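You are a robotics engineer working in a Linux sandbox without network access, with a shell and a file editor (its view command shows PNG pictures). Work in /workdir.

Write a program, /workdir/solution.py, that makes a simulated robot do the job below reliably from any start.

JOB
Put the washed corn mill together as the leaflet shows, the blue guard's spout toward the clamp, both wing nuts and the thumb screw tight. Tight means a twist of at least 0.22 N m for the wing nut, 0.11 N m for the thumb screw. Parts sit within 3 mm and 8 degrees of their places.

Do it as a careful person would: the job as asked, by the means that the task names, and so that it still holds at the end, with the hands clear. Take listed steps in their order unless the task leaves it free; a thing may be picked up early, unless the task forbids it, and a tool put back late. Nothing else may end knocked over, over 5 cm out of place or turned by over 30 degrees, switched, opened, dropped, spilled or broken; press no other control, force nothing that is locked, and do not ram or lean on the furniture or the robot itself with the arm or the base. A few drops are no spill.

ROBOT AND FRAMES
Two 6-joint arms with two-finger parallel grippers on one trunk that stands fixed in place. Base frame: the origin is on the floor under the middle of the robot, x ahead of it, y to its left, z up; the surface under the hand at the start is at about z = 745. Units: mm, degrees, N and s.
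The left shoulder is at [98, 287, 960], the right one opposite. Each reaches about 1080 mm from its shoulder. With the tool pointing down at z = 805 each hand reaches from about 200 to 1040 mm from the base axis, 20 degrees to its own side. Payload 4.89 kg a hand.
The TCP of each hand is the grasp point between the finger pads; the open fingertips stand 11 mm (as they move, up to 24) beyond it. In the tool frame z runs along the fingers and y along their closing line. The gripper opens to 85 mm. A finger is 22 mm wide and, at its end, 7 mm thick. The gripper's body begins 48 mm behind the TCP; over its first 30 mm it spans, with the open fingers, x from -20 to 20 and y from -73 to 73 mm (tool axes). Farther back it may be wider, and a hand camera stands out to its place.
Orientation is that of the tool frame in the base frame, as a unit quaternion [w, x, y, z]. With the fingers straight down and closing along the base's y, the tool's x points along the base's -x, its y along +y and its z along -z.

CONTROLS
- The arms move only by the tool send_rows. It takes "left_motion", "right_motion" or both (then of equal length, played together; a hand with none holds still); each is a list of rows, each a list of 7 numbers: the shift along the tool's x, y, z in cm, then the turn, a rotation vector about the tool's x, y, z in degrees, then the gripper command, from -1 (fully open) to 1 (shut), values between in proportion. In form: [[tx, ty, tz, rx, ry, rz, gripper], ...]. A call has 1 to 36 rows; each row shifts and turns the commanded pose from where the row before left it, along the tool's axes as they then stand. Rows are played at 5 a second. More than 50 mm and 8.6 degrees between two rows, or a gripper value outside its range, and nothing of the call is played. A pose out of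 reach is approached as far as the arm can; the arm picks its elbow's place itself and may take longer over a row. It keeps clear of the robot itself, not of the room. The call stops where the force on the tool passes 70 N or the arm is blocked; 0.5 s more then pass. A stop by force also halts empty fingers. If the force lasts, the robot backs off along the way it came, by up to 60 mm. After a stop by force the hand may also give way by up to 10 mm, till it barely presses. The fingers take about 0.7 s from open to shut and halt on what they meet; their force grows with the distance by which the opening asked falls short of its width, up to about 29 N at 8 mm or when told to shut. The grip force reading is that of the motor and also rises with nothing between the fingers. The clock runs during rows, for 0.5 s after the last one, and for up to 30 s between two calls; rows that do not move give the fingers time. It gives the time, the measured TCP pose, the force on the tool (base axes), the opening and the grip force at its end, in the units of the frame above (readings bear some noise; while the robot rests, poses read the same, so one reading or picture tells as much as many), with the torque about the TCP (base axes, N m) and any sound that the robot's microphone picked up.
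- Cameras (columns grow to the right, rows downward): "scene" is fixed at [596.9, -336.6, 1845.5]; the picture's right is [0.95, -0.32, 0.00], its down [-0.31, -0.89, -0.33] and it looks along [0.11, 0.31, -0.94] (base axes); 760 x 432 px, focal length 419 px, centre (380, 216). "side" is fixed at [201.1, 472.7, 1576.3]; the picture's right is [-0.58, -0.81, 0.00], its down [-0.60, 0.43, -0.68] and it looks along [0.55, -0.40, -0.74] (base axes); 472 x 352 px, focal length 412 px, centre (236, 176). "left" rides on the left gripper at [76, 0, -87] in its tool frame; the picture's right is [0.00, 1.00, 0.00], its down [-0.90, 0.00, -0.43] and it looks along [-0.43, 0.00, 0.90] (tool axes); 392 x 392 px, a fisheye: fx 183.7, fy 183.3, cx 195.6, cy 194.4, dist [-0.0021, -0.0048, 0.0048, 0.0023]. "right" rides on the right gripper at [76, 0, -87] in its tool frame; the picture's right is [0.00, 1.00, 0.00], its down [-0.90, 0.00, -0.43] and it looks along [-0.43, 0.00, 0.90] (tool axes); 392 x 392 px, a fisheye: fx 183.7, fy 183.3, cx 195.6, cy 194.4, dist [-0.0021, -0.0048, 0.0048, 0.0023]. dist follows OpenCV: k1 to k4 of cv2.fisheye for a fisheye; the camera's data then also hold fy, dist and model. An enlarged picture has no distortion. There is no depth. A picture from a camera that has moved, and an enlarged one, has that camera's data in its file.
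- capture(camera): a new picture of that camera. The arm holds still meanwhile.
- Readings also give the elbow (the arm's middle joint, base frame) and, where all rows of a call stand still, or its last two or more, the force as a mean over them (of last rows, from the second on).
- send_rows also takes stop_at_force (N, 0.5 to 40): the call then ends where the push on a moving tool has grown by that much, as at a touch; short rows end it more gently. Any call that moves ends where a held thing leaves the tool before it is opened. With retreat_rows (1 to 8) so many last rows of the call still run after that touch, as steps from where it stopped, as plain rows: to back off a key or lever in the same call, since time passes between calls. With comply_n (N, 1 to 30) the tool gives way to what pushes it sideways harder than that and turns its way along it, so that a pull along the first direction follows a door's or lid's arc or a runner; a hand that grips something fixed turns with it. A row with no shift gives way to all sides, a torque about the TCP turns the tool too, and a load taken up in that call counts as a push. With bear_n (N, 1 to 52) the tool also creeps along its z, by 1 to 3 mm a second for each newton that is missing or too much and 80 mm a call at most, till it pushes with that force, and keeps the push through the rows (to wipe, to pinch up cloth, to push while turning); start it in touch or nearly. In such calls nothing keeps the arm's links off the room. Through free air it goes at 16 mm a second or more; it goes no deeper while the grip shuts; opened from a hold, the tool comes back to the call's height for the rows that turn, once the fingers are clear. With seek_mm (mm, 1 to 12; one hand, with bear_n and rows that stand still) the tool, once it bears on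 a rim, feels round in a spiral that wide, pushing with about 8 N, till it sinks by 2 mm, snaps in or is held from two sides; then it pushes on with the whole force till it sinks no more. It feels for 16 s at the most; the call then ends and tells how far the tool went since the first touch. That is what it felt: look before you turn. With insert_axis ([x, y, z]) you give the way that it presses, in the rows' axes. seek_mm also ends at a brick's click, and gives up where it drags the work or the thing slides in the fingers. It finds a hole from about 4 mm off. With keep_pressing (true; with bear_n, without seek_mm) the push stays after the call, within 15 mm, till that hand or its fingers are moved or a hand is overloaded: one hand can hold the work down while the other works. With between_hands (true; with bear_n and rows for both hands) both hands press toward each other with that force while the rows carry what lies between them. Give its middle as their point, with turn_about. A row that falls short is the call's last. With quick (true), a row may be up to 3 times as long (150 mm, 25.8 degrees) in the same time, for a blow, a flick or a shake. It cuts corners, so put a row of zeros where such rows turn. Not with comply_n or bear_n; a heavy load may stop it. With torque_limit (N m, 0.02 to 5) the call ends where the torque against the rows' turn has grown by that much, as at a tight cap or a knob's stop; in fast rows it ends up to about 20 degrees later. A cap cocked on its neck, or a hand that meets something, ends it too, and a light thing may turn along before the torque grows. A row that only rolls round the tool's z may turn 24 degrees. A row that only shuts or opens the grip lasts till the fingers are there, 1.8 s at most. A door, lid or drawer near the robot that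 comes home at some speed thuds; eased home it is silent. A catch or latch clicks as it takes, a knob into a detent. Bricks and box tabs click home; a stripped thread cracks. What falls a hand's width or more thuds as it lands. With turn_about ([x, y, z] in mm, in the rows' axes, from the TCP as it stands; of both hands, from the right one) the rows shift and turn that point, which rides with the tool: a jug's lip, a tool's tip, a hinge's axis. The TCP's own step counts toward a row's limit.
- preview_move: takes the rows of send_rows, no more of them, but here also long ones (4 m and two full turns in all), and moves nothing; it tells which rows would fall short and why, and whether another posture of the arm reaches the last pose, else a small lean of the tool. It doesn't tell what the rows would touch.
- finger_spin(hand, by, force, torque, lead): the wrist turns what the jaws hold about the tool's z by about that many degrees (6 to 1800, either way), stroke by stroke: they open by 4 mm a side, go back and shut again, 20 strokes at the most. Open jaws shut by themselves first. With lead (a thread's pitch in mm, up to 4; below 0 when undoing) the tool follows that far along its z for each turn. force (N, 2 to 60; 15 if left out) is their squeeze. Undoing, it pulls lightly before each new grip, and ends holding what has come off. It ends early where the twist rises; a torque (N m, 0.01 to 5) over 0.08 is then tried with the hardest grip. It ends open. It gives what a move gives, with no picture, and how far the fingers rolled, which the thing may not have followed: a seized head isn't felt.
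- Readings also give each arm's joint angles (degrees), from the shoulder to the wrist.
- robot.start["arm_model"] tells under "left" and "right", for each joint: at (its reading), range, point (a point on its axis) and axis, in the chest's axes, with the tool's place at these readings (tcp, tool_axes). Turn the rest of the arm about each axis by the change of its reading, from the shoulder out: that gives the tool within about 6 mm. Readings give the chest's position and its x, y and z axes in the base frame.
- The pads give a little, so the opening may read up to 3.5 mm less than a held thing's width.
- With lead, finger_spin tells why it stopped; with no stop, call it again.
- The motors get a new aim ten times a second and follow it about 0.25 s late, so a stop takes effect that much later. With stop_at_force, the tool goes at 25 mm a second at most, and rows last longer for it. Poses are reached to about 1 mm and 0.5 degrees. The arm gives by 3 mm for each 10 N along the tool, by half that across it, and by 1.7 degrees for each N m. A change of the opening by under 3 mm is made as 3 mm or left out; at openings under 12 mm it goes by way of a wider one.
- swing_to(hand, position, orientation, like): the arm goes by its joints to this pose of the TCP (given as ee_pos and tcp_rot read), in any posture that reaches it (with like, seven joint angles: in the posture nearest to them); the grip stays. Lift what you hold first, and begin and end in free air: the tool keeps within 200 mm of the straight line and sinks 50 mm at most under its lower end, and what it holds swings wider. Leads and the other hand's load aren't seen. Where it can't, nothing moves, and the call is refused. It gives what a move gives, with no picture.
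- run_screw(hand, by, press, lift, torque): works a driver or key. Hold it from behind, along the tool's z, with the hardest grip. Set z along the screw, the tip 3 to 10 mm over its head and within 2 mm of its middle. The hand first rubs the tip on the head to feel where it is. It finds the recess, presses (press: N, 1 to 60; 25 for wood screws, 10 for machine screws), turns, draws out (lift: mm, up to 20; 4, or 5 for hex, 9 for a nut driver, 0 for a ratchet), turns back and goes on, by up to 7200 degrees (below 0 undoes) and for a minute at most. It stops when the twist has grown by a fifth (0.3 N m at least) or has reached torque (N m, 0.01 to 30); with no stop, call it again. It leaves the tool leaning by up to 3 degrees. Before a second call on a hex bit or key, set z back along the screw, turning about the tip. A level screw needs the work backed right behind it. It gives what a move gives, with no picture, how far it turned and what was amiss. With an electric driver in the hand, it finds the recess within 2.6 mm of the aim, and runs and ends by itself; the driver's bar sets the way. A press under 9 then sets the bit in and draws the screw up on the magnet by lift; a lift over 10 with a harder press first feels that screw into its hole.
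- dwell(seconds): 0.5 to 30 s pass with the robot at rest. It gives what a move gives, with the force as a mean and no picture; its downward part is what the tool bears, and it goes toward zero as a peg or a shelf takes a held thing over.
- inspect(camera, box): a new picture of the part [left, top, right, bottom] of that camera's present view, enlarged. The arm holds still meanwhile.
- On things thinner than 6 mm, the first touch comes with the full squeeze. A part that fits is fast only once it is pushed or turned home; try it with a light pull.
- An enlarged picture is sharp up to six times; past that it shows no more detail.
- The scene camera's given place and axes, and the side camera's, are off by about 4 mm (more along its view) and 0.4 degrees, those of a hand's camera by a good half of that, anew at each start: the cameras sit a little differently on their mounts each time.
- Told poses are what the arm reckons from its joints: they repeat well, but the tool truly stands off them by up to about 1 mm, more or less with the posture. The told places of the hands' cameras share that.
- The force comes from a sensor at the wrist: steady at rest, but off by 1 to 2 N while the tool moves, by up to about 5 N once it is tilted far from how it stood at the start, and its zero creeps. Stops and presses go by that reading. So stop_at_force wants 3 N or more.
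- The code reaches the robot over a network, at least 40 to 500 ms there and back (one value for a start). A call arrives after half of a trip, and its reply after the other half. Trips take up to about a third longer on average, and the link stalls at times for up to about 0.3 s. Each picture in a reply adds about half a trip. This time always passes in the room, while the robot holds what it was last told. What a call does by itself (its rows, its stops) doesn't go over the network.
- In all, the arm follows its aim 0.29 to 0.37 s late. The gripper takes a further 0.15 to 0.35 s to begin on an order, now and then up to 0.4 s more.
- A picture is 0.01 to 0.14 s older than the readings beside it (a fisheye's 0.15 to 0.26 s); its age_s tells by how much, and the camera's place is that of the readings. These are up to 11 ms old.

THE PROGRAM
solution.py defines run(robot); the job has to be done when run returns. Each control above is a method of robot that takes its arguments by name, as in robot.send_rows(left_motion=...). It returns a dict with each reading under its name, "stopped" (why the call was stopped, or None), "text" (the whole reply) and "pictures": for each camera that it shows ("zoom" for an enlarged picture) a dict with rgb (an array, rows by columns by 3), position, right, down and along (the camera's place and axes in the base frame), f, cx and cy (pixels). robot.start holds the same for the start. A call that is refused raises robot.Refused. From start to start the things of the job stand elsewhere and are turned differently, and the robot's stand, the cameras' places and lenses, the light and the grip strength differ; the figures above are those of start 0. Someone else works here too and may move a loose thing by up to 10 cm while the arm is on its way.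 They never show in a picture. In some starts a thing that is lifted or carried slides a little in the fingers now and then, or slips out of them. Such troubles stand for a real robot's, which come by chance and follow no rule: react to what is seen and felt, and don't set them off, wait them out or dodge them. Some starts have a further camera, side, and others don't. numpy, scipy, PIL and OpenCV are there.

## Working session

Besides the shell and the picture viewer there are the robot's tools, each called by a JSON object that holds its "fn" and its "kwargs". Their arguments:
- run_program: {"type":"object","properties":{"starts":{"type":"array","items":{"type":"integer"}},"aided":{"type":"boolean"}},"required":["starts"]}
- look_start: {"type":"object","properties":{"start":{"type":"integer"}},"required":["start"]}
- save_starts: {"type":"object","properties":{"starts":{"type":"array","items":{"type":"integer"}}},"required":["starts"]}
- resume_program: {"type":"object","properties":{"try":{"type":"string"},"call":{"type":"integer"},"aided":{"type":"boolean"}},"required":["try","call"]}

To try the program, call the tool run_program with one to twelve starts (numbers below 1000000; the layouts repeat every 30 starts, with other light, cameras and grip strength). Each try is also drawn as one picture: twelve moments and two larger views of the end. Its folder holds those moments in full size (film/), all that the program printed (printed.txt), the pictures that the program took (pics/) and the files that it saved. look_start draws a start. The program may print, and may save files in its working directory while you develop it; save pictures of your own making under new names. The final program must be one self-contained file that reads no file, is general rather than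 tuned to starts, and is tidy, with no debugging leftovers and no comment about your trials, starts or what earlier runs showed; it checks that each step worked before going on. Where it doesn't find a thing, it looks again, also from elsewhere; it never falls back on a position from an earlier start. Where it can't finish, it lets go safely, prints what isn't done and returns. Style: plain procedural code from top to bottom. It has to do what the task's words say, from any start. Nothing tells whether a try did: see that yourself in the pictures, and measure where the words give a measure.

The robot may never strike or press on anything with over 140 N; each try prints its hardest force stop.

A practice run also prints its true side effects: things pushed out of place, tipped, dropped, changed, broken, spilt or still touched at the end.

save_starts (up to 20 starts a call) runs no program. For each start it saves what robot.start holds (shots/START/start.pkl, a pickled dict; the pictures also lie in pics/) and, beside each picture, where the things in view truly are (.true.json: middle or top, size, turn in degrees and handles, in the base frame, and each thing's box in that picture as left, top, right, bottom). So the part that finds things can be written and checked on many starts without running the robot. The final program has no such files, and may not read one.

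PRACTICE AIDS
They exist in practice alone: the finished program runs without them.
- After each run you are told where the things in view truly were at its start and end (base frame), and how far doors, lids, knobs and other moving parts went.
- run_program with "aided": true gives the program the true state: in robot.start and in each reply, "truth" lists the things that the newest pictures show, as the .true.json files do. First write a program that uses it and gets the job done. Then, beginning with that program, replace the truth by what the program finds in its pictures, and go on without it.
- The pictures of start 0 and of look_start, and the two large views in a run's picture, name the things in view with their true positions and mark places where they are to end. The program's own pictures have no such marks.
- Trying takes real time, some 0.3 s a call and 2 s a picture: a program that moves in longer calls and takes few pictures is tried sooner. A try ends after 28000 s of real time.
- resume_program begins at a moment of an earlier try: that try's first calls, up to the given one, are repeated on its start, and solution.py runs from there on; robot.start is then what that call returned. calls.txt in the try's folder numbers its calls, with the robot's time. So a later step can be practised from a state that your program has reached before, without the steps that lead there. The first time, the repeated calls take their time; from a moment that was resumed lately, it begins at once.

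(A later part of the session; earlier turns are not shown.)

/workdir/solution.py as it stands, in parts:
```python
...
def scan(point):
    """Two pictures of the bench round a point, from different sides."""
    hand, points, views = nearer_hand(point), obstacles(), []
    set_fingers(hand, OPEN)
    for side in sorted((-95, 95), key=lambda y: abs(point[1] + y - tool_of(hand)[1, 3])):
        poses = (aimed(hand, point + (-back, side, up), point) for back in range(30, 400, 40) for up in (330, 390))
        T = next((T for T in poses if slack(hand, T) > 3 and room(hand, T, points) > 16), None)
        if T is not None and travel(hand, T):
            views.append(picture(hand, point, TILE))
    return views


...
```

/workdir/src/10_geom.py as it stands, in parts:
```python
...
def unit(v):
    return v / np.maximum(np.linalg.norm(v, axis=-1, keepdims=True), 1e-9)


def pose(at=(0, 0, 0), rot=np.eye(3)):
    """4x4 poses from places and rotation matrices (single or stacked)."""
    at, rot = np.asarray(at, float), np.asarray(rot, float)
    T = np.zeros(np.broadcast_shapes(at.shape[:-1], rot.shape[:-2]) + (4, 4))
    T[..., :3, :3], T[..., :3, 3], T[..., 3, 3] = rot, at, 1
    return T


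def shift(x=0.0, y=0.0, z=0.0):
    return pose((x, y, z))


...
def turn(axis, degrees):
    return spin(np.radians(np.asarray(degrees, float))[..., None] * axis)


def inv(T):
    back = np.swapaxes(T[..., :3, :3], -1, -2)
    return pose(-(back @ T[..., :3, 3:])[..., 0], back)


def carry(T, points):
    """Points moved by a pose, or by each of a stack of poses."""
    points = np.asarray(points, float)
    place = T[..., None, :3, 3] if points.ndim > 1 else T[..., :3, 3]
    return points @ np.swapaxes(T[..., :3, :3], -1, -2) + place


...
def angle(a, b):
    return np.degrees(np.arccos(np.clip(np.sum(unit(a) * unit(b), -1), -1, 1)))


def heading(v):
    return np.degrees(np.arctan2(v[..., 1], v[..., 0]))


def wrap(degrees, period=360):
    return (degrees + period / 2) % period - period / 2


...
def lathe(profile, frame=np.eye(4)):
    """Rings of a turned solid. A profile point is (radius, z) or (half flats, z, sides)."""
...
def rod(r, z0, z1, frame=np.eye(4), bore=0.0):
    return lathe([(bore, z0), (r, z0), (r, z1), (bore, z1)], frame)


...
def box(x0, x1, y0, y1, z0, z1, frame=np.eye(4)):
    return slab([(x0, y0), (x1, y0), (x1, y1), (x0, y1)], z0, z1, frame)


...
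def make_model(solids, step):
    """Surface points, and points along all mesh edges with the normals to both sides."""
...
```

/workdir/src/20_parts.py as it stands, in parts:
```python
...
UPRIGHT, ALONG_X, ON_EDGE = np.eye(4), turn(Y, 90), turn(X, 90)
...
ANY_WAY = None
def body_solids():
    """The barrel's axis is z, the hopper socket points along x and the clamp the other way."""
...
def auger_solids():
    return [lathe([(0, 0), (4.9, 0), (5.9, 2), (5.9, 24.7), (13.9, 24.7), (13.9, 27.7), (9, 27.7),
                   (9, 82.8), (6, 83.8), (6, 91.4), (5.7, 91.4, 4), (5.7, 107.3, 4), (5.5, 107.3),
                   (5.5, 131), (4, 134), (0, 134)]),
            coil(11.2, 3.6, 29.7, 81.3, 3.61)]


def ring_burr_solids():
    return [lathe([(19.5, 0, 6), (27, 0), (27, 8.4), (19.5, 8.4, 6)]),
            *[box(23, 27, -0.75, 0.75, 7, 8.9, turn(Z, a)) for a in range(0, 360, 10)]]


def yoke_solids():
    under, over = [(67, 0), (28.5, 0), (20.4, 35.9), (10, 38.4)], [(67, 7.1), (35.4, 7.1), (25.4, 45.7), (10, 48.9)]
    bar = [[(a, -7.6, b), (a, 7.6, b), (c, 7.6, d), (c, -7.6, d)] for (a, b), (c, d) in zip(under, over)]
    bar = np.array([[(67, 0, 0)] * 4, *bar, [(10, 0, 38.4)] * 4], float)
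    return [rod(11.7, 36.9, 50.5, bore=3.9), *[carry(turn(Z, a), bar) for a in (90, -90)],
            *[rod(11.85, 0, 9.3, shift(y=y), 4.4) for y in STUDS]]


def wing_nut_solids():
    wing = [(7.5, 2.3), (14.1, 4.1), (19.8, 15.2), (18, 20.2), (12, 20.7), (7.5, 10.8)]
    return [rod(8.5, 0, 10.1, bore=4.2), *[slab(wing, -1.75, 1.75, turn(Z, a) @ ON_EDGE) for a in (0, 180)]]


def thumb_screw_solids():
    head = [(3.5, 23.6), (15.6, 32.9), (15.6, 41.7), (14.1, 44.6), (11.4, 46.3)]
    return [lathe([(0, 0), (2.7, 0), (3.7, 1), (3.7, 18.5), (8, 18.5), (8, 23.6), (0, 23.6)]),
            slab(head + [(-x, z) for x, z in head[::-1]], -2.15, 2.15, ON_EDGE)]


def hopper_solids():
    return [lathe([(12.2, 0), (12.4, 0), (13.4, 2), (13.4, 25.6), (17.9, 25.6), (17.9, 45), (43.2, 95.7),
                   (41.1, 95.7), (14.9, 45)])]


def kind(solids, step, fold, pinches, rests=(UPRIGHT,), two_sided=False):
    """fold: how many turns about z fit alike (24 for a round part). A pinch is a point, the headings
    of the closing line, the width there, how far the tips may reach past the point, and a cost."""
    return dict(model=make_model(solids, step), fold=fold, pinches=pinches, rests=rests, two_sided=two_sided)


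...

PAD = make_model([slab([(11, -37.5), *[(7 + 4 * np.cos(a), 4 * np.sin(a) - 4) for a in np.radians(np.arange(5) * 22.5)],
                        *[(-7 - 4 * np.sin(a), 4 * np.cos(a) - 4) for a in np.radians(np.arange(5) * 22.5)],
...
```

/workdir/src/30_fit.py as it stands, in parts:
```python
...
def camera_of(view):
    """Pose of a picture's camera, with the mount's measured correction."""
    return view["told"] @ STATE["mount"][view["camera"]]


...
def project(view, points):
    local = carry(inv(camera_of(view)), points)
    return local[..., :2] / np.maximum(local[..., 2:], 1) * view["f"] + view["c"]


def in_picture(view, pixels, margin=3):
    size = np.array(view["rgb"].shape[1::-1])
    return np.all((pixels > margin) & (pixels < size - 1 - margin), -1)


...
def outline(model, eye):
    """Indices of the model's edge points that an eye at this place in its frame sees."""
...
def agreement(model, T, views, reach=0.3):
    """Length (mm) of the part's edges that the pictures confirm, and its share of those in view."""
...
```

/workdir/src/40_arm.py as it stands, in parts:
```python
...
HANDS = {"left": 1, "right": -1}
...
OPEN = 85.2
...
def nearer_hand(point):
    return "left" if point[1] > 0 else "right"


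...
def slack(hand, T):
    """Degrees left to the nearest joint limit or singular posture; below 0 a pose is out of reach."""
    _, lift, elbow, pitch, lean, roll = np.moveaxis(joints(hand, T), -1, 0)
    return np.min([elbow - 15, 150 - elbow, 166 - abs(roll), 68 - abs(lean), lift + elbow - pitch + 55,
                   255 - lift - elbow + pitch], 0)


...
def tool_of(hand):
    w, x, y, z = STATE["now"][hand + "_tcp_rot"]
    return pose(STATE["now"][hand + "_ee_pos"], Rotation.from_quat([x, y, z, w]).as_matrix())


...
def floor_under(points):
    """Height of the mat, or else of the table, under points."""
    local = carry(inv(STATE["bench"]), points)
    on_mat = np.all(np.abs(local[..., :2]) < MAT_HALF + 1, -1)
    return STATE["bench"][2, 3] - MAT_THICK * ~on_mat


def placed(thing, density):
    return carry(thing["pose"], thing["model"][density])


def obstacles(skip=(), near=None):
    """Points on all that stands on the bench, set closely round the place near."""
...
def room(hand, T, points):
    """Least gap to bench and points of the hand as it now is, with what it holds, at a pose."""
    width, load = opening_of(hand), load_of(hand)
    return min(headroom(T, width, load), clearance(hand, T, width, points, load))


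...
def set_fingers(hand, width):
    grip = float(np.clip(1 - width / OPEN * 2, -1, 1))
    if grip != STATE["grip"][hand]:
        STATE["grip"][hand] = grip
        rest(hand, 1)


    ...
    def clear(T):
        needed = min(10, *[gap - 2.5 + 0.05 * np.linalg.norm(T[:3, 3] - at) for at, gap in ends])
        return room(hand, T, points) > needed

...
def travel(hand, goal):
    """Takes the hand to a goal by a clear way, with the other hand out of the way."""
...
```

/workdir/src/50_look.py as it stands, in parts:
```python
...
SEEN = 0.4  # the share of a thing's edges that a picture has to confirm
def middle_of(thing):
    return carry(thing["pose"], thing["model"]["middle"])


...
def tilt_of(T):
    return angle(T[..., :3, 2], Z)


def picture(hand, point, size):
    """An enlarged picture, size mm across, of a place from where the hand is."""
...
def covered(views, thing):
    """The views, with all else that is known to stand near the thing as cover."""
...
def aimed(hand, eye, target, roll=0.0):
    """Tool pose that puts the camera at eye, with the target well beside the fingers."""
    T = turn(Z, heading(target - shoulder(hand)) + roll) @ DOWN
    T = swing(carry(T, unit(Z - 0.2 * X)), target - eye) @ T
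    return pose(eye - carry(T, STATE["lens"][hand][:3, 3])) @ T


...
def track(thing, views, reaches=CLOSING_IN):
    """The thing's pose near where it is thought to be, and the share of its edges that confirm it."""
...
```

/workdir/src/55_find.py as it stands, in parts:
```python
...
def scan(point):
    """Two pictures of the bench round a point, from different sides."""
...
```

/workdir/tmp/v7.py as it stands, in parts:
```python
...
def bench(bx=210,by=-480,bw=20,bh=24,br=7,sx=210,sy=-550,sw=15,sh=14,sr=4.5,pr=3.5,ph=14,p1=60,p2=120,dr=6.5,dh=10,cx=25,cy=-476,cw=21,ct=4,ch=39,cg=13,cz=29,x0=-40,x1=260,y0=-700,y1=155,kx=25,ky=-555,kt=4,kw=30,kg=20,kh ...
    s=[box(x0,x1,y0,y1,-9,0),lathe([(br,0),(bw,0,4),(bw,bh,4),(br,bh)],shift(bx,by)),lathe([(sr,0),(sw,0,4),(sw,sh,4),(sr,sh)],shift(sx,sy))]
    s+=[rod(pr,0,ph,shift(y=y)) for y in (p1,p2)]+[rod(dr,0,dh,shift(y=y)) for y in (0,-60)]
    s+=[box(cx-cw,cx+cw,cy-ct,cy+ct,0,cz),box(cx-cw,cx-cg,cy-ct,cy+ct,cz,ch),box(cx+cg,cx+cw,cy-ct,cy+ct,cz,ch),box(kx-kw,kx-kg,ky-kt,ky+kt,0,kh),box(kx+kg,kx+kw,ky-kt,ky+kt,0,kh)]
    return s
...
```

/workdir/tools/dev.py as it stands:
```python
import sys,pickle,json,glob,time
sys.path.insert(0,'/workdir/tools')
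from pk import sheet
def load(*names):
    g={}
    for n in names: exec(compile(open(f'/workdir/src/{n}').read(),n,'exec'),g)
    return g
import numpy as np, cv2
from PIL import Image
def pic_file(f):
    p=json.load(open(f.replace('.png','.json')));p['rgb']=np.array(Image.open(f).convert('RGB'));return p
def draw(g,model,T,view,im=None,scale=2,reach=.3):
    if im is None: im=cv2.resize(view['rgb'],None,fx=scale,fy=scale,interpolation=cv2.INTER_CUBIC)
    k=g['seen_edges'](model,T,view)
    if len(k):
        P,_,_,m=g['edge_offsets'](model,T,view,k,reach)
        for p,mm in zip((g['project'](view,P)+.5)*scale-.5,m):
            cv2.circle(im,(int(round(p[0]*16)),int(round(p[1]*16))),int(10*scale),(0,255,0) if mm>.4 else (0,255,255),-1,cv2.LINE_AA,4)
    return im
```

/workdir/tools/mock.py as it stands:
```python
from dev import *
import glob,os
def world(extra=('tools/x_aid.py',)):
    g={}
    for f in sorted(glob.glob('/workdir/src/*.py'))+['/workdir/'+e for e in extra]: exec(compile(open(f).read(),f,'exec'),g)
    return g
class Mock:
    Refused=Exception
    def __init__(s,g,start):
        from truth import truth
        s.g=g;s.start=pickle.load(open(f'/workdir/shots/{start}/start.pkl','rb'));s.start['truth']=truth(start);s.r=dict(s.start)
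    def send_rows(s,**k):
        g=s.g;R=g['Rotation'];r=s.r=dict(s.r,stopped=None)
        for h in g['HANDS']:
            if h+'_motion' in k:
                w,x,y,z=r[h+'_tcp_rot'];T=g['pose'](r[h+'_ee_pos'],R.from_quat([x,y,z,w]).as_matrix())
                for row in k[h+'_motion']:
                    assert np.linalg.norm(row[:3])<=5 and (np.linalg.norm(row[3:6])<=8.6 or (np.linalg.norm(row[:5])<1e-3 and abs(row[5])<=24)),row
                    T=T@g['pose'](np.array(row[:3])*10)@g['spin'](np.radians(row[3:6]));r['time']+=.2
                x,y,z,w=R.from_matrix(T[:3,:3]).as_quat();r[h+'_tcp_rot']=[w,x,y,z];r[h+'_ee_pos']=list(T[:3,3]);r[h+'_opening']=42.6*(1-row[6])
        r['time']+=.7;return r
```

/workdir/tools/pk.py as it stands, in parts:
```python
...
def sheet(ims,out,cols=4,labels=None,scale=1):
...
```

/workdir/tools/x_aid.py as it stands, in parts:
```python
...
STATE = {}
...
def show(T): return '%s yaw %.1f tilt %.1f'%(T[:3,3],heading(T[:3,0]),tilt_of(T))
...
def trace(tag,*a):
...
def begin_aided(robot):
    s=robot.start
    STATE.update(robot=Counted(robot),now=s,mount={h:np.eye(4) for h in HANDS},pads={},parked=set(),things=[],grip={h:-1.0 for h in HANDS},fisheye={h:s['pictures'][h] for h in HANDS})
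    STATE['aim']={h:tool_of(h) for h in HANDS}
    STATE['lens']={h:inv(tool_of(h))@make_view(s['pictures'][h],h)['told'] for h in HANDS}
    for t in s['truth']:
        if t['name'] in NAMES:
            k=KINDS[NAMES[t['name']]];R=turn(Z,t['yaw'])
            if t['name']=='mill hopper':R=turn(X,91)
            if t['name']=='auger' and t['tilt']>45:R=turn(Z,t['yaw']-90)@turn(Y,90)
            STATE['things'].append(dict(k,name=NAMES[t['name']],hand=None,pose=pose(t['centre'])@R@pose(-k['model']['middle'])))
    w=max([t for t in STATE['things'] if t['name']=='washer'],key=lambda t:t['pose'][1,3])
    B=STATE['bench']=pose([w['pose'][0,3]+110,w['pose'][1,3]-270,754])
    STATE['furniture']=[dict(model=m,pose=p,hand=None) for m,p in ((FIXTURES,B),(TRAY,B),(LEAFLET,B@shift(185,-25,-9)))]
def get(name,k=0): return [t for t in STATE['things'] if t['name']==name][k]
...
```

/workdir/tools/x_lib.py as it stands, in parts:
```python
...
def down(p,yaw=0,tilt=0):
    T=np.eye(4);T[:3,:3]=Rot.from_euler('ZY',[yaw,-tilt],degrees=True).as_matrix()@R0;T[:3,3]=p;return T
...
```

```bash
cd /workdir && cat > tools/scans.py <<'EOF'
from mock import *
def scan_of(g,s):
    f=sorted(glob.glob(f'/workdir/runs/*_start{s}/scan.pkl'))[-1];d=pickle.load(open(f,'rb'))
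    r=Mock(g,s);r.start['truth']=d['truth'];g['begin_aided'](r);g['STATE']['mount'].update(d['mount']);g['STATE']['mount']['scene']=np.eye(4)
    for v in d['views']: v['tone']=cv2.GaussianBlur(np.log(v['rgb'].astype(np.float32)+25),(0,0),0.8)
    return d
HAVE=sorted({int(f.split('start')[1].split('/')[0]) for f in glob.glob('/workdir/runs/*/scan.pkl')})
EOF
cat > tmp/f1.py <<'EOF'
from scans import *
import collections
g=world(); globals().update(g)
D=collections.defaultdict(list)
for s in HAVE:
    d=scan_of(g,s);V=d['views'];B=d['bench']
    grid=lambda x0,x1,y0,y1,z:carry(B,np.c_[np.mgrid[x0:x1:9,y0:y1:9].reshape(2,-1).T,np.full(len(range(x0,x1,9))*len(range(y0,y1,9)),z)])
    def samp(P,v):
        p=project(v,P);p=p[in_picture(v,p)].round().astype(int);return v['tone'][p[:,1],p[:,0]]
    mat={h:np.median(np.concatenate([samp(grid(-140,140,-420,420,0),v) for v in V if v['camera']==h]),0) for h in HANDS}
    print(s,{h:(np.exp(m)-25).round() for h,m in mat.items()})
    for v in V:
        m=mat[v['camera']]
        D['mat'].append(samp(grid(-140,140,-420,420,0),v)[::5]-m);D['wood'].append(samp(grid(-225,-160,-400,400,-9),v)[::2]-m)
    for t in STATE['things']:
        W=[v for v in V if in_picture(v,project(v,middle_of(t)),40)]
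        T,sh=track(t,W)
        if sh>.4:
            for v in W: D[t['name']].append(samp(carry(T,t['model']['hull'])[::max(1,len(t['model']['hull'])//100)],v)-mat[v['camera']])
        else: print('   low',t['name'],'%.2f'%sh)
D={k:np.concatenate(v) for k,v in D.items()};pickle.dump(D,open('tmp/col.pkl','wb'))
ims=[]
for k,t in D.items():
    a,b,l=t[:,0]-t[:,1],t[:,2]-t[:,1],t.mean(1)
    H=np.histogram2d(b,a,200,[[-1,1],[-1,1]])[0];H=(255*(H/H.max())**.35).astype(np.uint8);im=cv2.applyColorMap(H,cv2.COLORMAP_VIRIDIS)[...,::-1].copy()
    for q in (50,100,150): im[q,:]//=2;im[:,q]//=2
    ims.append(im);print('%-12s'%k,np.percentile(a,[15,50,85]),np.percentile(b,[15,50,85]),np.percentile(l,[15,50,85]))
sheet(ims,'tmp/a.png',5,list(D))
EOF
./py tmp/f1.py
```

```text
0 {'left': array([154.,  96.,  96.], dtype=float32), 'right': array([159., 101., 101.], dtype=float32)}
   low ring burr 0.39
   low sleeve 0.30
   low wing nut 0.36
1 {'left': array([165., 105., 100.], dtype=float32), 'right': array([147.,  98.,  97.], dtype=float32)}
   low ring burr 0.37
2 {'left': array([159., 105., 111.], dtype=float32), 'right': array([139.,  91.,  95.], dtype=float32)}
   low auger 0.36
3 {'left': array([140.,  86.,  83.], dtype=float32), 'right': array([144.,  90.,  90.], dtype=float32)}
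   low auger 0.33
4 {'left': array([192., 126., 129.], dtype=float32), 'right': array([189., 125., 127.], dtype=float32)}
   low sleeve 0.22
5 {'left': array([157.,  99., 105.], dtype=float32), 'right': array([157., 104., 108.], dtype=float32)}
   low sleeve 0.17
   low wing nut 0.36
6 {'left': array([158., 106., 103.], dtype=float32), 'right': array([154., 104., 104.], dtype=float32)}
   low auger 0.34
7 {'left': array([152.,  95.,  94.], dtype=float32), 'right': array([134.,  86.,  89.], dtype=float32)}
   low auger 0.29
   low wing nut 0.38
8 {'left': array([148.,  91.,  89.], dtype=float32), 'right': array([134.,  84.,  82.], dtype=float32)}
   low auger 0.33
   low cup 0.37
9 {'left': array([146.,  95.,  95.], dtype=float32), 'right': array([175., 115., 115.], dtype=float32)}
   low auger 0.20
10 {'left': array([139.,  89.,  90.], dtype=float32), 'right': array([125.,  76.,  73.], dtype=float32)}
   low auger 0.38
   low sleeve 0.24
   low sleeve 0.32
mat          [-0.13  0.    0.03] [-0.03 -0.    0.03] [-0.23 -0.    0.09]
wood         [-0.23 -0.21 -0.18] [-0.24 -0.22 -0.19] [-0.06  0.06  0.17]
body         [-0.43 -0.38 -0.11] [-0.04  0.06  0.12] [-0.64 -0.12  0.34]
auger        [-0.39 -0.3  -0.17] [-0.07  0.01  0.08] [-0.52 -0.23  0.1 ]
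hub burr     [-0.43 -0.38 -0.24] [0.01 0.06 0.11] [-0.62 -0.31 -0.11]
guard        [-0.47 -0.24 -0.09] [0.23 0.39 0.51] [-0.71 -0.41 -0.17]
thrust ring  [-0.28 -0.15 -0.04] [-0.68 -0.55 -0.35] [-0.5  -0.14  0.31]
spring       [-0.78 -0.64 -0.28] [-0.3  -0.23 -0.12] [-0.86 -0.52 -0.31]
cup          [-0.4  -0.34 -0.16] [-0.05  0.03  0.1 ] [-0.34  0.02  0.5 ]
yoke         [-0.44 -0.37 -0.04] [-0.04  0.06  0.13] [-0.47 -0.03  0.39]
washer       [0.05 0.14 0.18] [-0.04 -0.02 -0.  ] [-0.44 -0.31 -0.24]
sleeve       [-0.2  -0.09  0.14] [-0.69 -0.54 -0.25] [-0.69 -0.35  0.06]
hopper       [-0.62 -0.52 -0.23] [0.3  0.52 0.59] [-0.45 -0.27 -0.15]
wing nut     [-0.38 -0.26 -0.01] [-0.04  0.03  0.09] [-0.44 -0.14  0.42]
ring burr    [-0.41 -0.34 -0.13] [0.01 0.06 0.1 ] [-0.58 -0.12  0.18]
```

View /workdir/tmp/a.png

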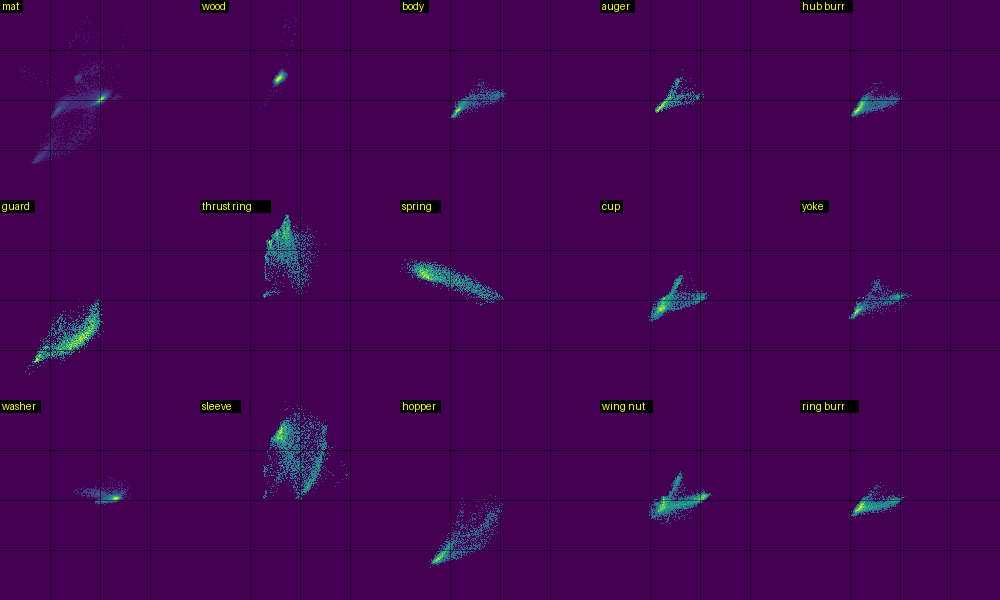

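```bash
cd /workdir && python3 - <<'EOF'
import re
p='src/20_parts.py';s=open(p).read()
a=s.index('def kind(');b=s.index('PAD = make_model')
new='''def kind(solids, step, colour, fold, lies, pinches, rests=(UPRIGHT,), two_sided=False):
    """fold: how many turns about z fit alike (24 for a round part). lies: the attitudes in which it may
    be found. rests: those in which it may be set down. A pinch is a point, the headings of the closing
    line, the width there, how far the tips may reach past the point, and a cost."""
    return dict(model=make_model(solids, step), colour=colour, fold=fold, lies=lies, pinches=pinches,
                rests=rests, two_sided=two_sided)


def tipped(*degrees, axis=X):
    return list(turn(axis, degrees))


KINDS = {
    "body": kind(body_solids(), 1.0, "steel", 1, [UPRIGHT], [((-56, 0, 55), (90,), 26, (14, 10), 0)]),
    "hopper": kind(hopper_solids(), 1.0, "blue", 24, tipped(90, 72, 180),
                   [((0, 0, 37.5), ANY_WAY, 35.8, (12, 8), 0)]),
    "yoke": kind(yoke_solids(), 1.0, "steel", 2, tipped(0, 90, axis=Y), [((0, 0, 44), (0,), 23.4, (6, 3), 0)]),
    "auger": kind(auger_solids(), 0.8, "steel", 24, [UPRIGHT, *ALONG_X @ turn(Z, np.arange(3) * 120)],
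                  [((0, 0, 100), (0, 90), 11.4, (9, 6, 4), 0), ((0, 0, 100), ANY_WAY, 13, (9, 6, 4), 1.5)],
                  ALONG_X @ turn(Z, np.arange(4) * 90)),
    "guard": kind([rod(30.35, 0, 21.6, bore=28.3), box(-51.9, -30.5, -11.75, 11.75, 0, 18.5)], 0.6, "blue", 1,
                  tipped(0, 180),
                  [((0, 0, 11), (60, 75, 90, 105, 120), 60.7, (7, 4), 0), ((-42, 0, 10), (90,), 23.5, (6, 3), 2)]),
    "hub burr": kind([lathe([(6.5, 0.85, 4), (27, 0.85), (27, 5.9), (13, 10), (12.95, 19), (6.5, 19, 4)])], 0.6,
                     "steel", 4, tipped(0, 180),
                     [((0, 0, 14.5), ANY_WAY, 26, (3.5, 2), 0), ((0, 0, 3.5), ANY_WAY, 54, (8, 5, 2), 3)]),
    "ring burr": kind(ring_burr_solids(), 0.6, "steel", 6, tipped(0, 180), [((0, 0, 4.5), (0, 60, 120), 47, (3, 2), 0)]),
    "thumb screw": kind(thumb_screw_solids(), 0.6, "steel", 2, tipped(0, 106, 76),
                        [((0, 0, 37), (90,), 4.3, (8, 4), 0), ((0, 0, 21), ANY_WAY, 16, (5, 3), 1)], ()),
    "wing nut": kind(wing_nut_solids(), 0.6, "steel", 2, tipped(0, 90, 120),
                     [((0, 0, 5), (90,), 17, (3, 2), 0)], tipped(0, 32, -32)),
    "cup": kind([lathe([(0, 7), (6.1, 7), (6.1, 0), (12.45, 0), (12.45, 11.3), (7.5, 12.4), (0, 13)])], 0.6, "steel", 24,
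                tipped(0, 90, 180), [((0, 0, 5.5), ANY_WAY, 25, (6, 3.5, 2), 0)], tipped(0, 90)),
    "thrust ring": kind([rod(13.7, 0, 5.9, bore=6.1)], 0.6, "brass", 24, tipped(0, 90),
                        [((0, 0, 3), ANY_WAY, 27.4, (6, 2, 1), 0)], two_sided=True),
    "sleeve": kind([rod(8.9, 0.3, 29.7, bore=4.4)], 0.6, "brass", 24, tipped(0, 90),
                   [((0, 0, 15), ANY_WAY, 18, (6, 3, 0), 0)], two_sided=True),
    "spring": kind([lathe([(8.4, 1.8), (9.4, 0.8), (9.9, 0.8), (10.9, 1.8), (10.9, 11.8), (9.9, 12.8), (9.4, 12.8),
                           (8.4, 11.8)])], 0.6, "green", 24, tipped(0, 90),
                   [((0, 0, 7), ANY_WAY, 22, (5, 3), 0)], two_sided=True),
    "washer": kind([rod(11, 0.4, 3.5, bore=4.4)], 0.6, "red", 24, [UPRIGHT, shift(z=10)],
                   [((0, 0, 2), ANY_WAY, 22, (5, 1.2, 0.6), 0)], two_sided=True),
}
PAIRS = ("wing nut", "sleeve", "washer")

# Colours as log(red / green) and log(blue / green), less those of the mat.
PALETTE = {"mat": (0, 0), "wood": (-0.21, -0.22), "steel": (-0.33, 0.04), "blue": (-0.33, 0.4),
           "brass": (-0.14, -0.55), "green": (-0.6, -0.24), "red": (0.17, -0.02)}

'''
open(p,'w').write(s[:a]+new+s[b:])
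EOF
cat > src/55_find.py <<'EOF'
# ---------------------------------------------------------------- searching the bench

TILE = 270
TILES = [(x, y) for k, y in enumerate((385, 195, 5, -185, -365)) for x in (-125, 25, 175)[::(-1) ** k]]


def grid_of(x0, x1, y0, y1, step):
    """Points a step apart on a rectangle at z = 0."""
    return np.mgrid[x0:x1:step, y0:y1:step, 0:1].reshape(3, -1).T


def scan(point):
    """Two pictures of the bench round a point, from different sides."""
    hand, points, views = nearer_hand(point), obstacles(), []
    set_fingers(hand, OPEN)
    for side in sorted((-95, 95), key=lambda y: abs(point[1] + y - tool_of(hand)[1, 3])):
        poses = (aimed(hand, point + (-back, side, up), point) for back in range(30, 400, 40) for up in (330, 390))
        T = next((T for T in poses if slack(hand, T) > 3 and room(hand, T, points) > 16), None)
        if T is not None and travel(hand, T):
            views.append(picture(hand, point, TILE))
    return views


def values_at(image, pixels):
    column, row = np.moveaxis(np.clip(pixels + 0.5, 0, np.array(image.shape[1::-1]) - 1).astype(int), -1, 0)
    return image[row, column]


def chroma(view):
    return view["tone"][..., [0, 2]] - view["tone"][..., 1:2]


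def mat_colour(views):
    points = carry(STATE["bench"], grid_of(-140, 140, -420, 420, 10))
    return np.median(np.concatenate([values_at(chroma(v), project(v, points))[in_picture(v, project(v, points))]
                                     for v in views]), 0)


def edge_distances(view):
    """For eight directions across an edge: each pixel's distance to the nearest such edge."""
    gx, gy = (cv2.Sobel(view["tone"], cv2.CV_32F, *order) for order in ((1, 0), (0, 1)))
    edges = cv2.Canny((gx * 250).astype(np.int16), (gy * 250).astype(np.int16), 50, 90, L2gradient=True) > 0
    across = np.degrees(np.arctan2(2 * (gx * gy).sum(-1), (gx * gx - gy * gy).sum(-1))) / 2
    return [cv2.distanceTransform(1 - np.uint8(edges & (abs(wrap(across - a, 180)) < 20)), cv2.DIST_L2, 3)
            for a in np.arange(8) * 22.5]


def coloured(view, colour):
    """Where a picture shows a colour, apart from what is known to stand there."""
    tints = chroma(view) - STATE["mat colour"][view["camera"]]
    nearest = cdist(tints.reshape(-1, 2), list(PALETTE.values())).argmin(1).reshape(tints.shape[:2])
    known = np.zeros(nearest.shape, np.uint8)
    for thing in STATE["things"] + STATE["furniture"][2:]:
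        if thing["pose"] is not None:
            pixels = project(view, placed(thing, "hull"))
            known[tuple(pixels[in_picture(view, pixels, 0)].astype(int).T[::-1])] = 1
    known = cv2.morphologyEx(known, cv2.MORPH_CLOSE, np.ones((9, 9)))
    return np.float32(nearest == list(PALETTE).index(colour)) * (1 - known)


def sweep(model, attitudes, spots, views, spread, colour=None):
    """How well the pictures bear out a model in each attitude at each spot, from 0 to 1."""
    edges, fills, counts = np.zeros((3, len(attitudes), len(spots)))
    inner, outlines = model["hull"][::len(model["hull"]) // 30], {}
    for view in views:
        if "distances" not in view:
            view["distances"] = np.dstack(edge_distances(view))
        mask = np.ones(view["rgb"].shape[:2], np.float32) if colour is None else coloured(view, colour)
        eye, middles = camera_of(view)[:3, 3], spots + carry(attitudes[0], model["middle"])
        pixels = project(view, middles)
        near = in_picture(view, pixels)
        if not near.any():
            continue
        scale = view["f"] / np.linalg.norm(middles[near] - eye, axis=1).mean()
        counts[:, near] += 1
        near &= values_at(cv2.blur(mask, (int(2 * model["radius"] * scale),) * 2), pixels) > 0.07
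        for i, A in enumerate(attitudes if near.any() else []):
            centre = spots[near].mean(0)
            side = tuple(np.round(5 * unit(carry(inv(pose(centre) @ A), eye) - model["middle"])))
            if side not in outlines:
                k = outline(model, model["middle"] + unit(np.array(side)) * view["f"] / scale)
                outlines[side] = k[np.linspace(0, len(k) - 1, 70).astype(int)]
            at, along = carry(A, model["at"][outlines[side]]), model["along"][outlines[side]] @ A[:3, :3].T
            way = np.round(heading(project(view, centre + at + along) - project(view, centre + at)) / 22.5 + 4)
            rim, body = (project(view, spots[near, None] + points) for points in (at, carry(A, inner)))
            column, row = np.moveaxis(np.clip(rim + 0.5, 0, np.array(mask.shape[::-1]) - 1).astype(int), -1, 0)
            fit = np.clip(1 - view["distances"][row, column, way.astype(int) % 8] / (2 * spread * scale), 0, 1)
            edges[i, near] += np.where(in_picture(view, rim), fit, 0.3).mean(1)
            fills[i, near] += np.where(in_picture(view, body), values_at(mask, body), 0.3).mean(1)
    return edges / np.maximum(counts, 2 if colour else 1) * np.sqrt(fills / np.maximum(counts, 1))


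def guesses(thing, views, count):
    """The likeliest poses of a thing that lies somewhere on the bench."""
    model, attitudes = thing["model"], []
    spread = max(1.8, model["radius"] / 14)
    for lie in thing["lies"]:
        span = 360 / thing["fold"] if abs(lie[2, 2]) > 0.99 else 360
        T = pose(rot=lie[:3, :3]) @ pose(-model["middle"])
        T = shift(z=lie[2, 3] - carry(T, model["hull"])[:, 2].min()) @ T
        attitudes += list(turn(Z, np.arange(0, span, np.degrees(2 * spread / model["radius"]))) @ T)
    spots = carry(STATE["bench"], grid_of(-235, 300, -500, 510, 1.4 * spread))
    spots[:, 2] = floor_under(spots)
    scores, found = sweep(model, attitudes, spots, views, spread, thing["colour"]), []
    axes = np.array(attitudes)[:, :3, 2 if thing["fold"] > 2 else 0]
    tilts = tilt_of(np.array(attitudes))
    while len(found) < count and scores.max() > 0.15:
        i, j = np.unravel_index(scores.argmax(), scores.shape)
        found.append(pose(spots[j]) @ attitudes[i])
        trace("guess", scores.max())
        close = np.linalg.norm(spots - spots[j], axis=1) < 0.7 * model["radius"]
        scores[:, close] *= np.where((angle(axes, axes[i]) < 35) & (abs(tilts - tilts[i]) < 20), 0, 0.85)[:, None]
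    return found


def merit(thing, T, views):
    """How surely the pictures show a thing at a pose: by its edges and its colour, and by its not floating."""
    model = thing["model"]
    points = carry(T, model["hull"])
    fill = np.mean(np.concatenate([values_at(coloured(v, thing["colour"]), project(v, points))[
        in_picture(v, project(v, points))] for v in views]))
    aloft = np.min(points[:, 2] - floor_under(points))
    share = agreement(model, T, covered(views, dict(thing, pose=T)), 0.6)[1]
    trace("merit", thing, T, share, fill, aloft)
    return share * min(fill / 0.6, 1) * (-6 < aloft < 16)


def find(thing, views):
    """Looks for a thing in pictures of the bench; tells whether it is there."""
    thing["pose"], best = None, (SEEN, None)
    for T in guesses(thing, views, 8):
        some = [v for v in views if in_picture(v, project(v, carry(T, thing["model"]["middle"])), 10)]
        if len(some) > 1:
            spread = max(1.8, thing["model"]["radius"] / 14)
            T = track(dict(thing, pose=T), some, np.geomspace(1.6 * spread, 0.6, 10))[0]
            best = max(best, (merit(thing, T, some), T), key=lambda option: option[0])
    thing["pose"] = best[1]
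    return best[1] is not None
EOF
cat > tmp/f2.py <<'EOF'
from scans import *
g=world(); globals().update(g)
log=[]
def tr(tag,*a):
    if tag=='guess': log.append(['%.2f'%a[0]])
    if tag=='merit':
        th,T,s,f,al=a;log.append('     %s s %.2f f %.2f al %.1f'%(show(pose(carry(T,th['model']['middle']),T[:3,:3])),s,f,al))
g['trace']=tr
verbose=[a for a in sys.argv[1:] if not a.isdigit()]
for s in [int(a) for a in sys.argv[1:] if a.isdigit()] or HAVE:
    d=scan_of(g,s);V=d['views'];true=STATE['things'];STATE['things']=[];STATE['furniture']=STATE['furniture'][:2];t0=time.time()
    STATE['mat colour']={h:mat_colour([v for v in V if v['camera']==h]) for h in HANDS}
    out=[]
    for n,k in KINDS.items():
        for _ in range(1+(n in PAIRS)):
            t=dict(k,name=n,hand=None,pose=None);STATE['things'].append(t);log.clear();t1=time.time();ok=find(t,V)
            e=min([np.linalg.norm(middle_of(t)-middle_of(u)) for u in true if u['name']==n]+[999]) if ok else -1
            out.append('%s %s'%(n[:6],'MISS' if not ok else '%.0f/%.0f'%(e,tilt_of(t['pose'])) if e<999 else show(t['pose'])))
            if n in verbose or 'all' in verbose: print(n,'%.1fs'%(time.time()-t1),[l[0] for l in log if type(l)==list]);print('\n'.join(l for l in log if type(l)==str))
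    print(s,'%.0fs'%(time.time()-t0),' | '.join(out))
    pickle.dump([(t['name'],t['pose']) for t in STATE['things']],open(f'tmp/found{s}.pkl','wb'))
EOF
./py tmp/f2.py 0 all 2>&1 | cut -c1-230 | tail -150
```

```text
     [1099.32  -30.74  822.12] yaw -69.0 tilt 0.0 s 0.13 f 0.97 al 5.1
     [1101.62  129.49  800.82] yaw -134.2 tilt 0.6 s 0.12 f 0.91 al -16.7
     [1064.12 -204.93  819.83] yaw 77.6 tilt 0.0 s 0.09 f 0.80 al 2.8
     [1082.43 -112.6   816.03] yaw 100.1 tilt 6.6 s 0.10 f 0.91 al -5.3
     [1095.73  -28.01  826.99] yaw 124.5 tilt 2.4 s 0.11 f 0.97 al 6.2
hopper 8.7s ['0.62', '0.36', '0.28', '0.27', '0.23', '0.23', '0.19', '0.19']
     [ 729.44 -279.94  797.62] yaw -0.2 tilt 90.6 s 0.62 f 0.94 al 0.2
     [ 712.09 -317.89  790.07] yaw -89.9 tilt 90.6 s 0.44 f 0.44 al -7.6
     [ 711.61 -279.82  795.37] yaw 89.6 tilt 83.4 s 0.14 f 0.64 al 4.0
     [ 710.5  -323.11  780.58] yaw 95.0 tilt 83.7 s 0.13 f 0.66 al -11.1
     [ 750.36 -315.16  796.8 ] yaw -120.2 tilt 89.3 s 0.15 f 0.79 al 0.3
     [ 712.04 -282.52  795.32] yaw -89.7 tilt 90.5 s 0.49 f 0.33 al -2.2
     [870.98 184.48 777.42] yaw -72.6 tilt 68.4 s 0.12 f 0.36 al -5.9
     [ 709.15 -322.27  785.64] yaw 128.0 tilt 85.0 s 0.17 f 0.80 al -7.2
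yoke 8.7s ['0.67', '0.60', '0.58', '0.56', '0.56', '0.52', '0.49', '0.46']
     [1064.01   68.53  755.31] yaw 21.1 tilt 74.2 s 0.28 f 0.86 al -15.2
     [1065.75  144.    754.87] yaw -159.2 tilt 82.6 s 0.15 f 0.82 al -8.8
     [1102.03    0.89  756.34] yaw -66.0 tilt 87.8 s 0.13 f 0.89 al -9.9
     [1058.64 -210.33  760.37] yaw -3.1 tilt 103.2 s 0.14 f 0.59 al -1.8
     [1077.3    69.25  761.1 ] yaw 14.9 tilt 6.2 s 0.15 f 0.95 al -11.6
     [1113.95  -69.59  758.56] yaw -3.9 tilt 109.5 s 0.15 f 0.93 al -5.9
     [928.5  270.42 781.86] yaw -0.3 tilt 0.0 s 0.49 f 0.67 al 2.6
     [1052.52   62.93  771.65] yaw 171.9 tilt 12.0 s 0.19 f 0.84 al -2.3
auger 14.8s ['0.73', '0.73', '0.66', '0.66', '0.60', '0.59', '0.57', '0.57']
     [1065.08  106.34  754.01] yaw 18.6 tilt 98.4 s 0.18 f 0.96 al -7.0
     [1049.11 -291.52  759.76] yaw 10.9 tilt 88.2 s 0.44 f 0.68 al -1.1
     [1110.3   -28.54  759.22] yaw 117.5 tilt 88.5 s 0.14 f 0.85 al -1.2
     [1079.55   57.72  758.9 ] yaw 25.2 tilt 85.5 s 0.10 f 0.95 al -3.3
     [1056.54  152.8   756.14] yaw 77.7 tilt 84.0 s 0.17 f 0.83 al -7.0
     [1056.76  105.74  759.26] yaw -163.3 tilt 85.7 s 0.16 f 0.96 al -3.0
     [1105.91  129.56  761.23] yaw 98.5 tilt 79.7 s 0.10 f 0.99 al -5.0
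     [1051.35 -243.75  755.13] yaw 170.8 tilt 95.2 s 0.28 f 0.62 al -5.4
guard 8.8s ['0.56', '0.46', '0.37', '0.31', '0.26', '0.22', '0.18', '0.18']
     [853.14 174.74 766.69] yaw -170.8 tilt 0.0 s 0.64 f 0.81 al 1.9
     [854.02 175.42 764.24] yaw -171.4 tilt 178.8 s 0.66 f 0.80 al -1.1
     [847.65 163.96 764.32] yaw 112.5 tilt 0.0 s 0.59 f 0.65 al -0.5
     [848.76 164.53 764.32] yaw 119.3 tilt 179.6 s 0.61 f 0.64 al -0.6
     [836.89 165.47 764.53] yaw 51.4 tilt 179.4 s 0.53 f 0.61 al -0.6
     [837.56 164.96 764.44] yaw 55.8 tilt 0.0 s 0.54 f 0.60 al -0.4
     [889.27 152.27 762.16] yaw -77.7 tilt 171.8 s 0.16 f 0.34 al -7.6
     [849.59 182.65 764.48] yaw -124.8 tilt 0.0 s 0.55 f 0.65 al -0.3
hub burr 10.3s ['0.57', '0.45', '0.41', '0.41', '0.39', '0.38', '0.36', '0.35']
     [860.81 310.73 766.06] yaw -0.3 tilt 0.0 s 0.61 f 0.89 al 3.0
     [1066.25  132.1   756.53] yaw 62.7 tilt 169.3 s 0.25 f 0.96 al 0.2
     [1071.23   71.47  754.71] yaw 39.6 tilt 7.1 s 0.17 f 0.94 al -2.7
     [1066.63   96.61  753.08] yaw 76.8 tilt 175.4 s 0.20 f 0.97 al -2.0
     [1095.34   52.78  754.53] yaw 62.4 tilt 173.6 s 0.17 f 0.96 al -0.8
     [1062.91  121.95  752.73] yaw 18.2 tilt 0.0 s 0.22 f 0.94 al -1.3
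     [1097.74   79.84  754.58] yaw -9.1 tilt 169.8 s 0.18 f 0.99 al -1.6
     [1068.08   51.26  753.8 ] yaw 70.6 tilt 163.6 s 0.21 f 0.84 al -3.4
ring burr 9.8s ['0.40', '0.36', '0.35', '0.34', '0.34', '0.32', '0.31', '0.31']
     [796.19 395.31 752.42] yaw 23.5 tilt 12.0 s 0.30 f 0.59 al -6.0
     [1068.47  125.14  743.64] yaw 23.0 tilt 8.4 s 0.17 f 0.98 al -9.7
     [1064.11   95.37  755.13] yaw 33.0 tilt 0.0 s 0.15 f 0.97 al 5.7
     [1096.85   74.86  750.45] yaw -0.1 tilt 8.1 s 0.14 f 0.97 al -2.8
     [794.35 395.16 757.35] yaw 44.0 tilt 163.3 s 0.59 f 0.65 al 0.6
     [1072.5   146.21  749.01] yaw 20.2 tilt 173.9 s 0.18 f 0.97 al -3.2
     [1068.13   72.75  748.77] yaw 48.6 tilt 5.5 s 0.14 f 0.92 al -3.3
     [1096.18   51.54  755.47] yaw -3.5 tilt 0.0 s 0.14 f 0.93 al 6.0
thumb screw 44.1s ['0.59', '0.54', '0.48', '0.48', '0.45', '0.43', '0.43', '0.43']
     [ 942.32 -385.67  762.98] yaw 142.0 tilt 104.0 s 0.51 f 0.68 al 1.3
     [1063.88  135.49  753.22] yaw -87.2 tilt 81.9 s 0.29 f 0.96 al -0.4
     [1051.    116.23  769.99] yaw 55.9 tilt 0.0 s 0.25 f 0.95 al 1.8
     [1072.92   67.53  771.02] yaw 126.0 tilt 6.7 s 0.23 f 0.97 al 2.8
     [1067.75  109.24  755.79] yaw -142.7 tilt 80.1 s 0.24 f 0.95 al 2.1
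     [1113.2    66.68  753.58] yaw -82.1 tilt 73.3 s 0.20 f 0.98 al -1.0
     [1087.81   69.83  755.26] yaw 94.4 tilt 105.3 s 0.18 f 0.98 al 1.2
     [1050.24  133.34  755.15] yaw 140.6 tilt 114.0 s 0.27 f 0.97 al -1.9
wing nut 32.7s ['0.50', '0.47', '0.43', '0.43', '0.42', '0.41', '0.41', '0.41']
     [1053.01  130.33  755.8 ] yaw 123.6 tilt 123.6 s 0.27 f 0.97 al 0.9
     [1055.57  119.71  751.82] yaw -100.2 tilt 122.9 s 0.25 f 0.92 al -2.9
     [1046.03  146.33  757.17] yaw 87.0 tilt 6.0 s 0.28 f 0.97 al 1.0
     [1072.73  123.55  751.57] yaw 97.9 tilt 87.3 s 0.21 f 0.97 al -2.4
     [1095.48   71.34  748.9 ] yaw -136.7 tilt 104.4 s 0.18 f 0.98 al -4.2
     [1060.59  133.85  751.05] yaw -75.2 tilt 99.1 s 0.28 f 0.98 al -2.9
     [1065.77  107.88  756.39] yaw -176.3 tilt 81.9 s 0.20 f 0.92 al 1.5
     [1008.24  230.88  756.18] yaw 41.4 tilt 0.0 s 0.47 f 0.54 al 0.8
wing nut 31.6s ['0.50', '0.47', '0.44', '0.43', '0.43', '0.42', '0.41', '0.40']
     [1056.38  132.05  752.33] yaw 105.6 tilt 114.5 s 0.21 f 0.96 al -0.3
     [1055.57  119.71  751.82] yaw -100.2 tilt 122.9 s 0.25 f 0.92 al -2.9
     [1072.73  123.55  751.57] yaw 97.9 tilt 87.3 s 0.21 f 0.97 al -2.4
     [1044.57  145.26  748.6 ] yaw -83.7 tilt 129.8 s 0.31 f 0.93 al -5.8
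     [1095.48   71.34  748.9 ] yaw -136.7 tilt 104.4 s 0.18 f 0.98 al -4.2
     [1060.72  137.92  748.7 ] yaw 135.4 tilt 113.0 s 0.23 f 0.97 al -4.4
     [1065.77  107.88  756.39] yaw -176.3 tilt 81.9 s 0.20 f 0.92 al 1.5
     [1098.61   92.94  747.95] yaw 8.1 tilt 99.0 s 0.23 f 1.00 al -5.4
cup 11.0s ['0.56', '0.54', '0.50', '0.49', '0.47', '0.47', '0.46', '0.46']
     [ 772.18 -171.32  760.79] yaw 51.4 tilt 13.2 s 0.56 f 0.72 al -2.4
     [1054.46  125.81  759.68] yaw 54.2 tilt 78.0 s 0.26 f 0.96 al 1.2
     [1056.72  115.77  755.41] yaw 20.1 tilt 93.4 s 0.32 f 0.90 al -2.2
     [1043.81  131.02  758.65] yaw -74.2 tilt 82.9 s 0.33 f 0.98 al 0.5
     [1053.68  102.74  758.35] yaw 4.4 tilt 105.4 s 0.30 f 0.93 al 0.4
     [1081.26   65.29  757.12] yaw 1.8 tilt 96.1 s 0.23 f 0.96 al -0.6
     [1085.04   92.01  760.93] yaw 171.3 tilt 85.0 s 0.26 f 1.00 al 3.0
     [1056.19  135.01  760.99] yaw 115.3 tilt 107.2 s 0.21 f 0.96 al 3.0
thrust ring 4.1s ['0.74', '0.46', '0.40', '0.39', '0.38', '0.38', '0.38', '0.38']
     [ 840.91 -461.86  756.81] yaw 7.3 tilt 0.0 s 0.87 f 0.92 al -0.1
     [636.19 328.64 759.77] yaw 1.9 tilt 90.0 s 0.38 f 0.95 al 1.1
     [ 921.32 -507.51  757.46] yaw 179.9 tilt 90.8 s 0.40 f 0.91 al -1.3
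     [ 900.23 -507.51  757.41] yaw -179.6 tilt 91.8 s 0.29 f 0.90 al -1.4
     [ 896.52 -510.48  752.9 ] yaw 0.6 tilt 88.7 s 0.36 f 0.89 al -5.8
     [ 877.71 -505.27  761.04] yaw 174.6 tilt 90.7 s 0.27 f 0.75 al 2.3
     [ 921.27 -507.54  757.35] yaw -0.6 tilt 89.2 s 0.36 f 0.90 al -1.3
     [634.68 328.62 759.66] yaw -178.0 tilt 90.3 s 0.38 f 0.94 al 1.0
sleeve 4.4s ['0.62', '0.53', '0.53', '0.35', '0.31', '0.29', '0.27', '0.26']
     [635.83 327.84 752.81] yaw -87.3 tilt 87.3 s 0.66 f 0.87 al -1.8
     [701.88 331.61 767.03] yaw -5.2 tilt 1.7 s 0.81 f 0.66 al -1.9
     [635.83 327.86 752.79] yaw 93.2 tilt 92.7 s 0.65 f 0.86 al -1.8
     [648.42 328.36 752.14] yaw -89.8 tilt 90.0 s 0.53 f 0.53 al -1.7
     [ 852.58 -534.05  748.25] yaw 90.2 tilt 85.5 s 0.32 f 0.64 al -6.8
     [648.42 328.25 752.2 ] yaw 89.9 tilt 90.0 s 0.55 f 0.54 al -1.7
     [ 895.42 -520.28  751.71] yaw -166.4 tilt 92.7 s 0.20 f 0.91 al -2.9
     [ 847.14 -531.58  743.74] yaw -0.1 tilt 94.8 s 0.27 f 0.69 al -11.3
sleeve 4.3s ['0.63', '0.53', '0.39', '0.33', '0.31', '0.29', '0.27', '0.26']
     [635.83 327.84 752.81] yaw -87.3 tilt 87.3 s 0.66 f 0.87 al -1.8
     [635.83 327.86 752.79] yaw 93.2 tilt 92.7 s 0.65 f 0.86 al -1.8
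     [648.42 328.25 752.2 ] yaw 89.9 tilt 90.0 s 0.55 f 0.54 al -1.7
     [648.42 328.36 752.14] yaw -89.8 tilt 90.0 s 0.53 f 0.53 al -1.7
     [ 852.58 -534.05  748.25] yaw 90.2 tilt 85.5 s 0.32 f 0.64 al -6.8
     [637.77 339.45 753.35] yaw 72.6 tilt 99.7 s 0.19 f 0.45 al -2.9
     [ 895.42 -520.28  751.71] yaw -166.4 tilt 92.7 s 0.20 f 0.91 al -2.9
     [ 847.14 -531.58  743.74] yaw -0.1 tilt 94.8 s 0.27 f 0.69 al -11.3
spring 2.8s ['0.55', '0.29', '0.23', '0.22', '0.20', '0.20', '0.20', '0.19']
     [ 878.31 -374.83  759.84] yaw -14.6 tilt 0.0 s 0.58 f 0.75 al -0.2
     [ 877.77 -374.56  760.05] yaw -156.8 tilt 82.2 s 0.36 f 0.57 al -5.2
     [ 877.79 -374.66  760.4 ] yaw 22.9 tilt 100.1 s 0.36 f 0.57 al -5.1
     [ 991.75 -554.38  734.74] yaw 18.9 tilt 90.0 s 0.19 f 0.33 al -21.1
     [1010.38 -544.23  753.85] yaw -155.5 tilt 110.4 s 0.16 f 0.71 al -3.0
     [ 972.92 -528.93  768.14] yaw 80.8 tilt 82.8 s 0.10 f 0.36 al 11.9
     [ 993.3  -536.75  760.85] yaw 4.1 tilt 80.9 s 0.13 f 0.67 al 4.5
     [1040.16 -540.65  753.82] yaw 35.9 tilt 76.1 s 0.10 f 0.66 al -2.9
washer 2.0s ['0.53', '0.48', '0.26', '0.26', '0.24', '0.24', '0.23', '0.23']
     [705.1  170.81 766.04] yaw -79.6 tilt 0.0 s 0.60 f 0.84 al 10.5
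     [703.13 230.48 767.93] yaw -97.6 tilt 11.9 s 0.40 f 0.80 al 10.2
     [590.51 464.55 749.57] yaw -22.6 tilt 23.3 s 0.20 f 0.76 al -1.2
     [638.24 461.09 744.34] yaw -23.6 tilt 34.7 s 0.20 f 0.77 al -8.2
     [630.32 467.11 745.46] yaw -40.8 tilt 26.8 s 0.18 f 0.76 al -5.9
     [626.4  452.99 752.36] yaw 0.6 tilt 32.3 s 0.22 f 0.73 al 0.2
     [642.32 465.87 746.75] yaw -31.7 tilt 10.5 s 0.18 f 0.72 al -1.8
     [594.11 454.43 764.13] yaw -46.0 tilt 26.6 s 0.15 f 0.74 al 12.8
washer 1.8s ['0.48', '0.26', '0.26', '0.24', '0.24', '0.23', '0.23', '0.23']
     [703.13 230.48 767.93] yaw -97.6 tilt 11.9 s 0.40 f 0.80 al 10.2
     [638.24 461.09 744.34] yaw -23.6 tilt 34.7 s 0.20 f 0.77 al -8.2
     [590.51 464.55 749.57] yaw -22.6 tilt 23.3 s 0.20 f 0.76 al -1.2
     [630.32 467.11 745.46] yaw -40.8 tilt 26.8 s 0.18 f 0.76 al -5.9
     [626.4  452.99 752.36] yaw 0.6 tilt 32.3 s 0.22 f 0.73 al 0.2
     [642.32 465.87 746.75] yaw -31.7 tilt 10.5 s 0.18 f 0.72 al -1.8
     [599.61 445.82 746.08] yaw -5.8 tilt 25.0 s 0.18 f 0.78 al -5.0
     [594.11 454.43 764.13] yaw -46.0 tilt 26.6 s 0.15 f 0.74 al 12.8
0 208s body 2/0 | hopper 2/91 | yoke 3/0 | auger 2/88 | guard 1/179 | hub bu 3/0 | ring b 1/163 | thumb  [ 928.51 -403.38  768.57] yaw 142.0 tilt 104.0 | wing n 2/0 | wing n MISS | cup 3/13 | thrust 1/0 | sleeve 2/2 | sleeve 2/87 
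```

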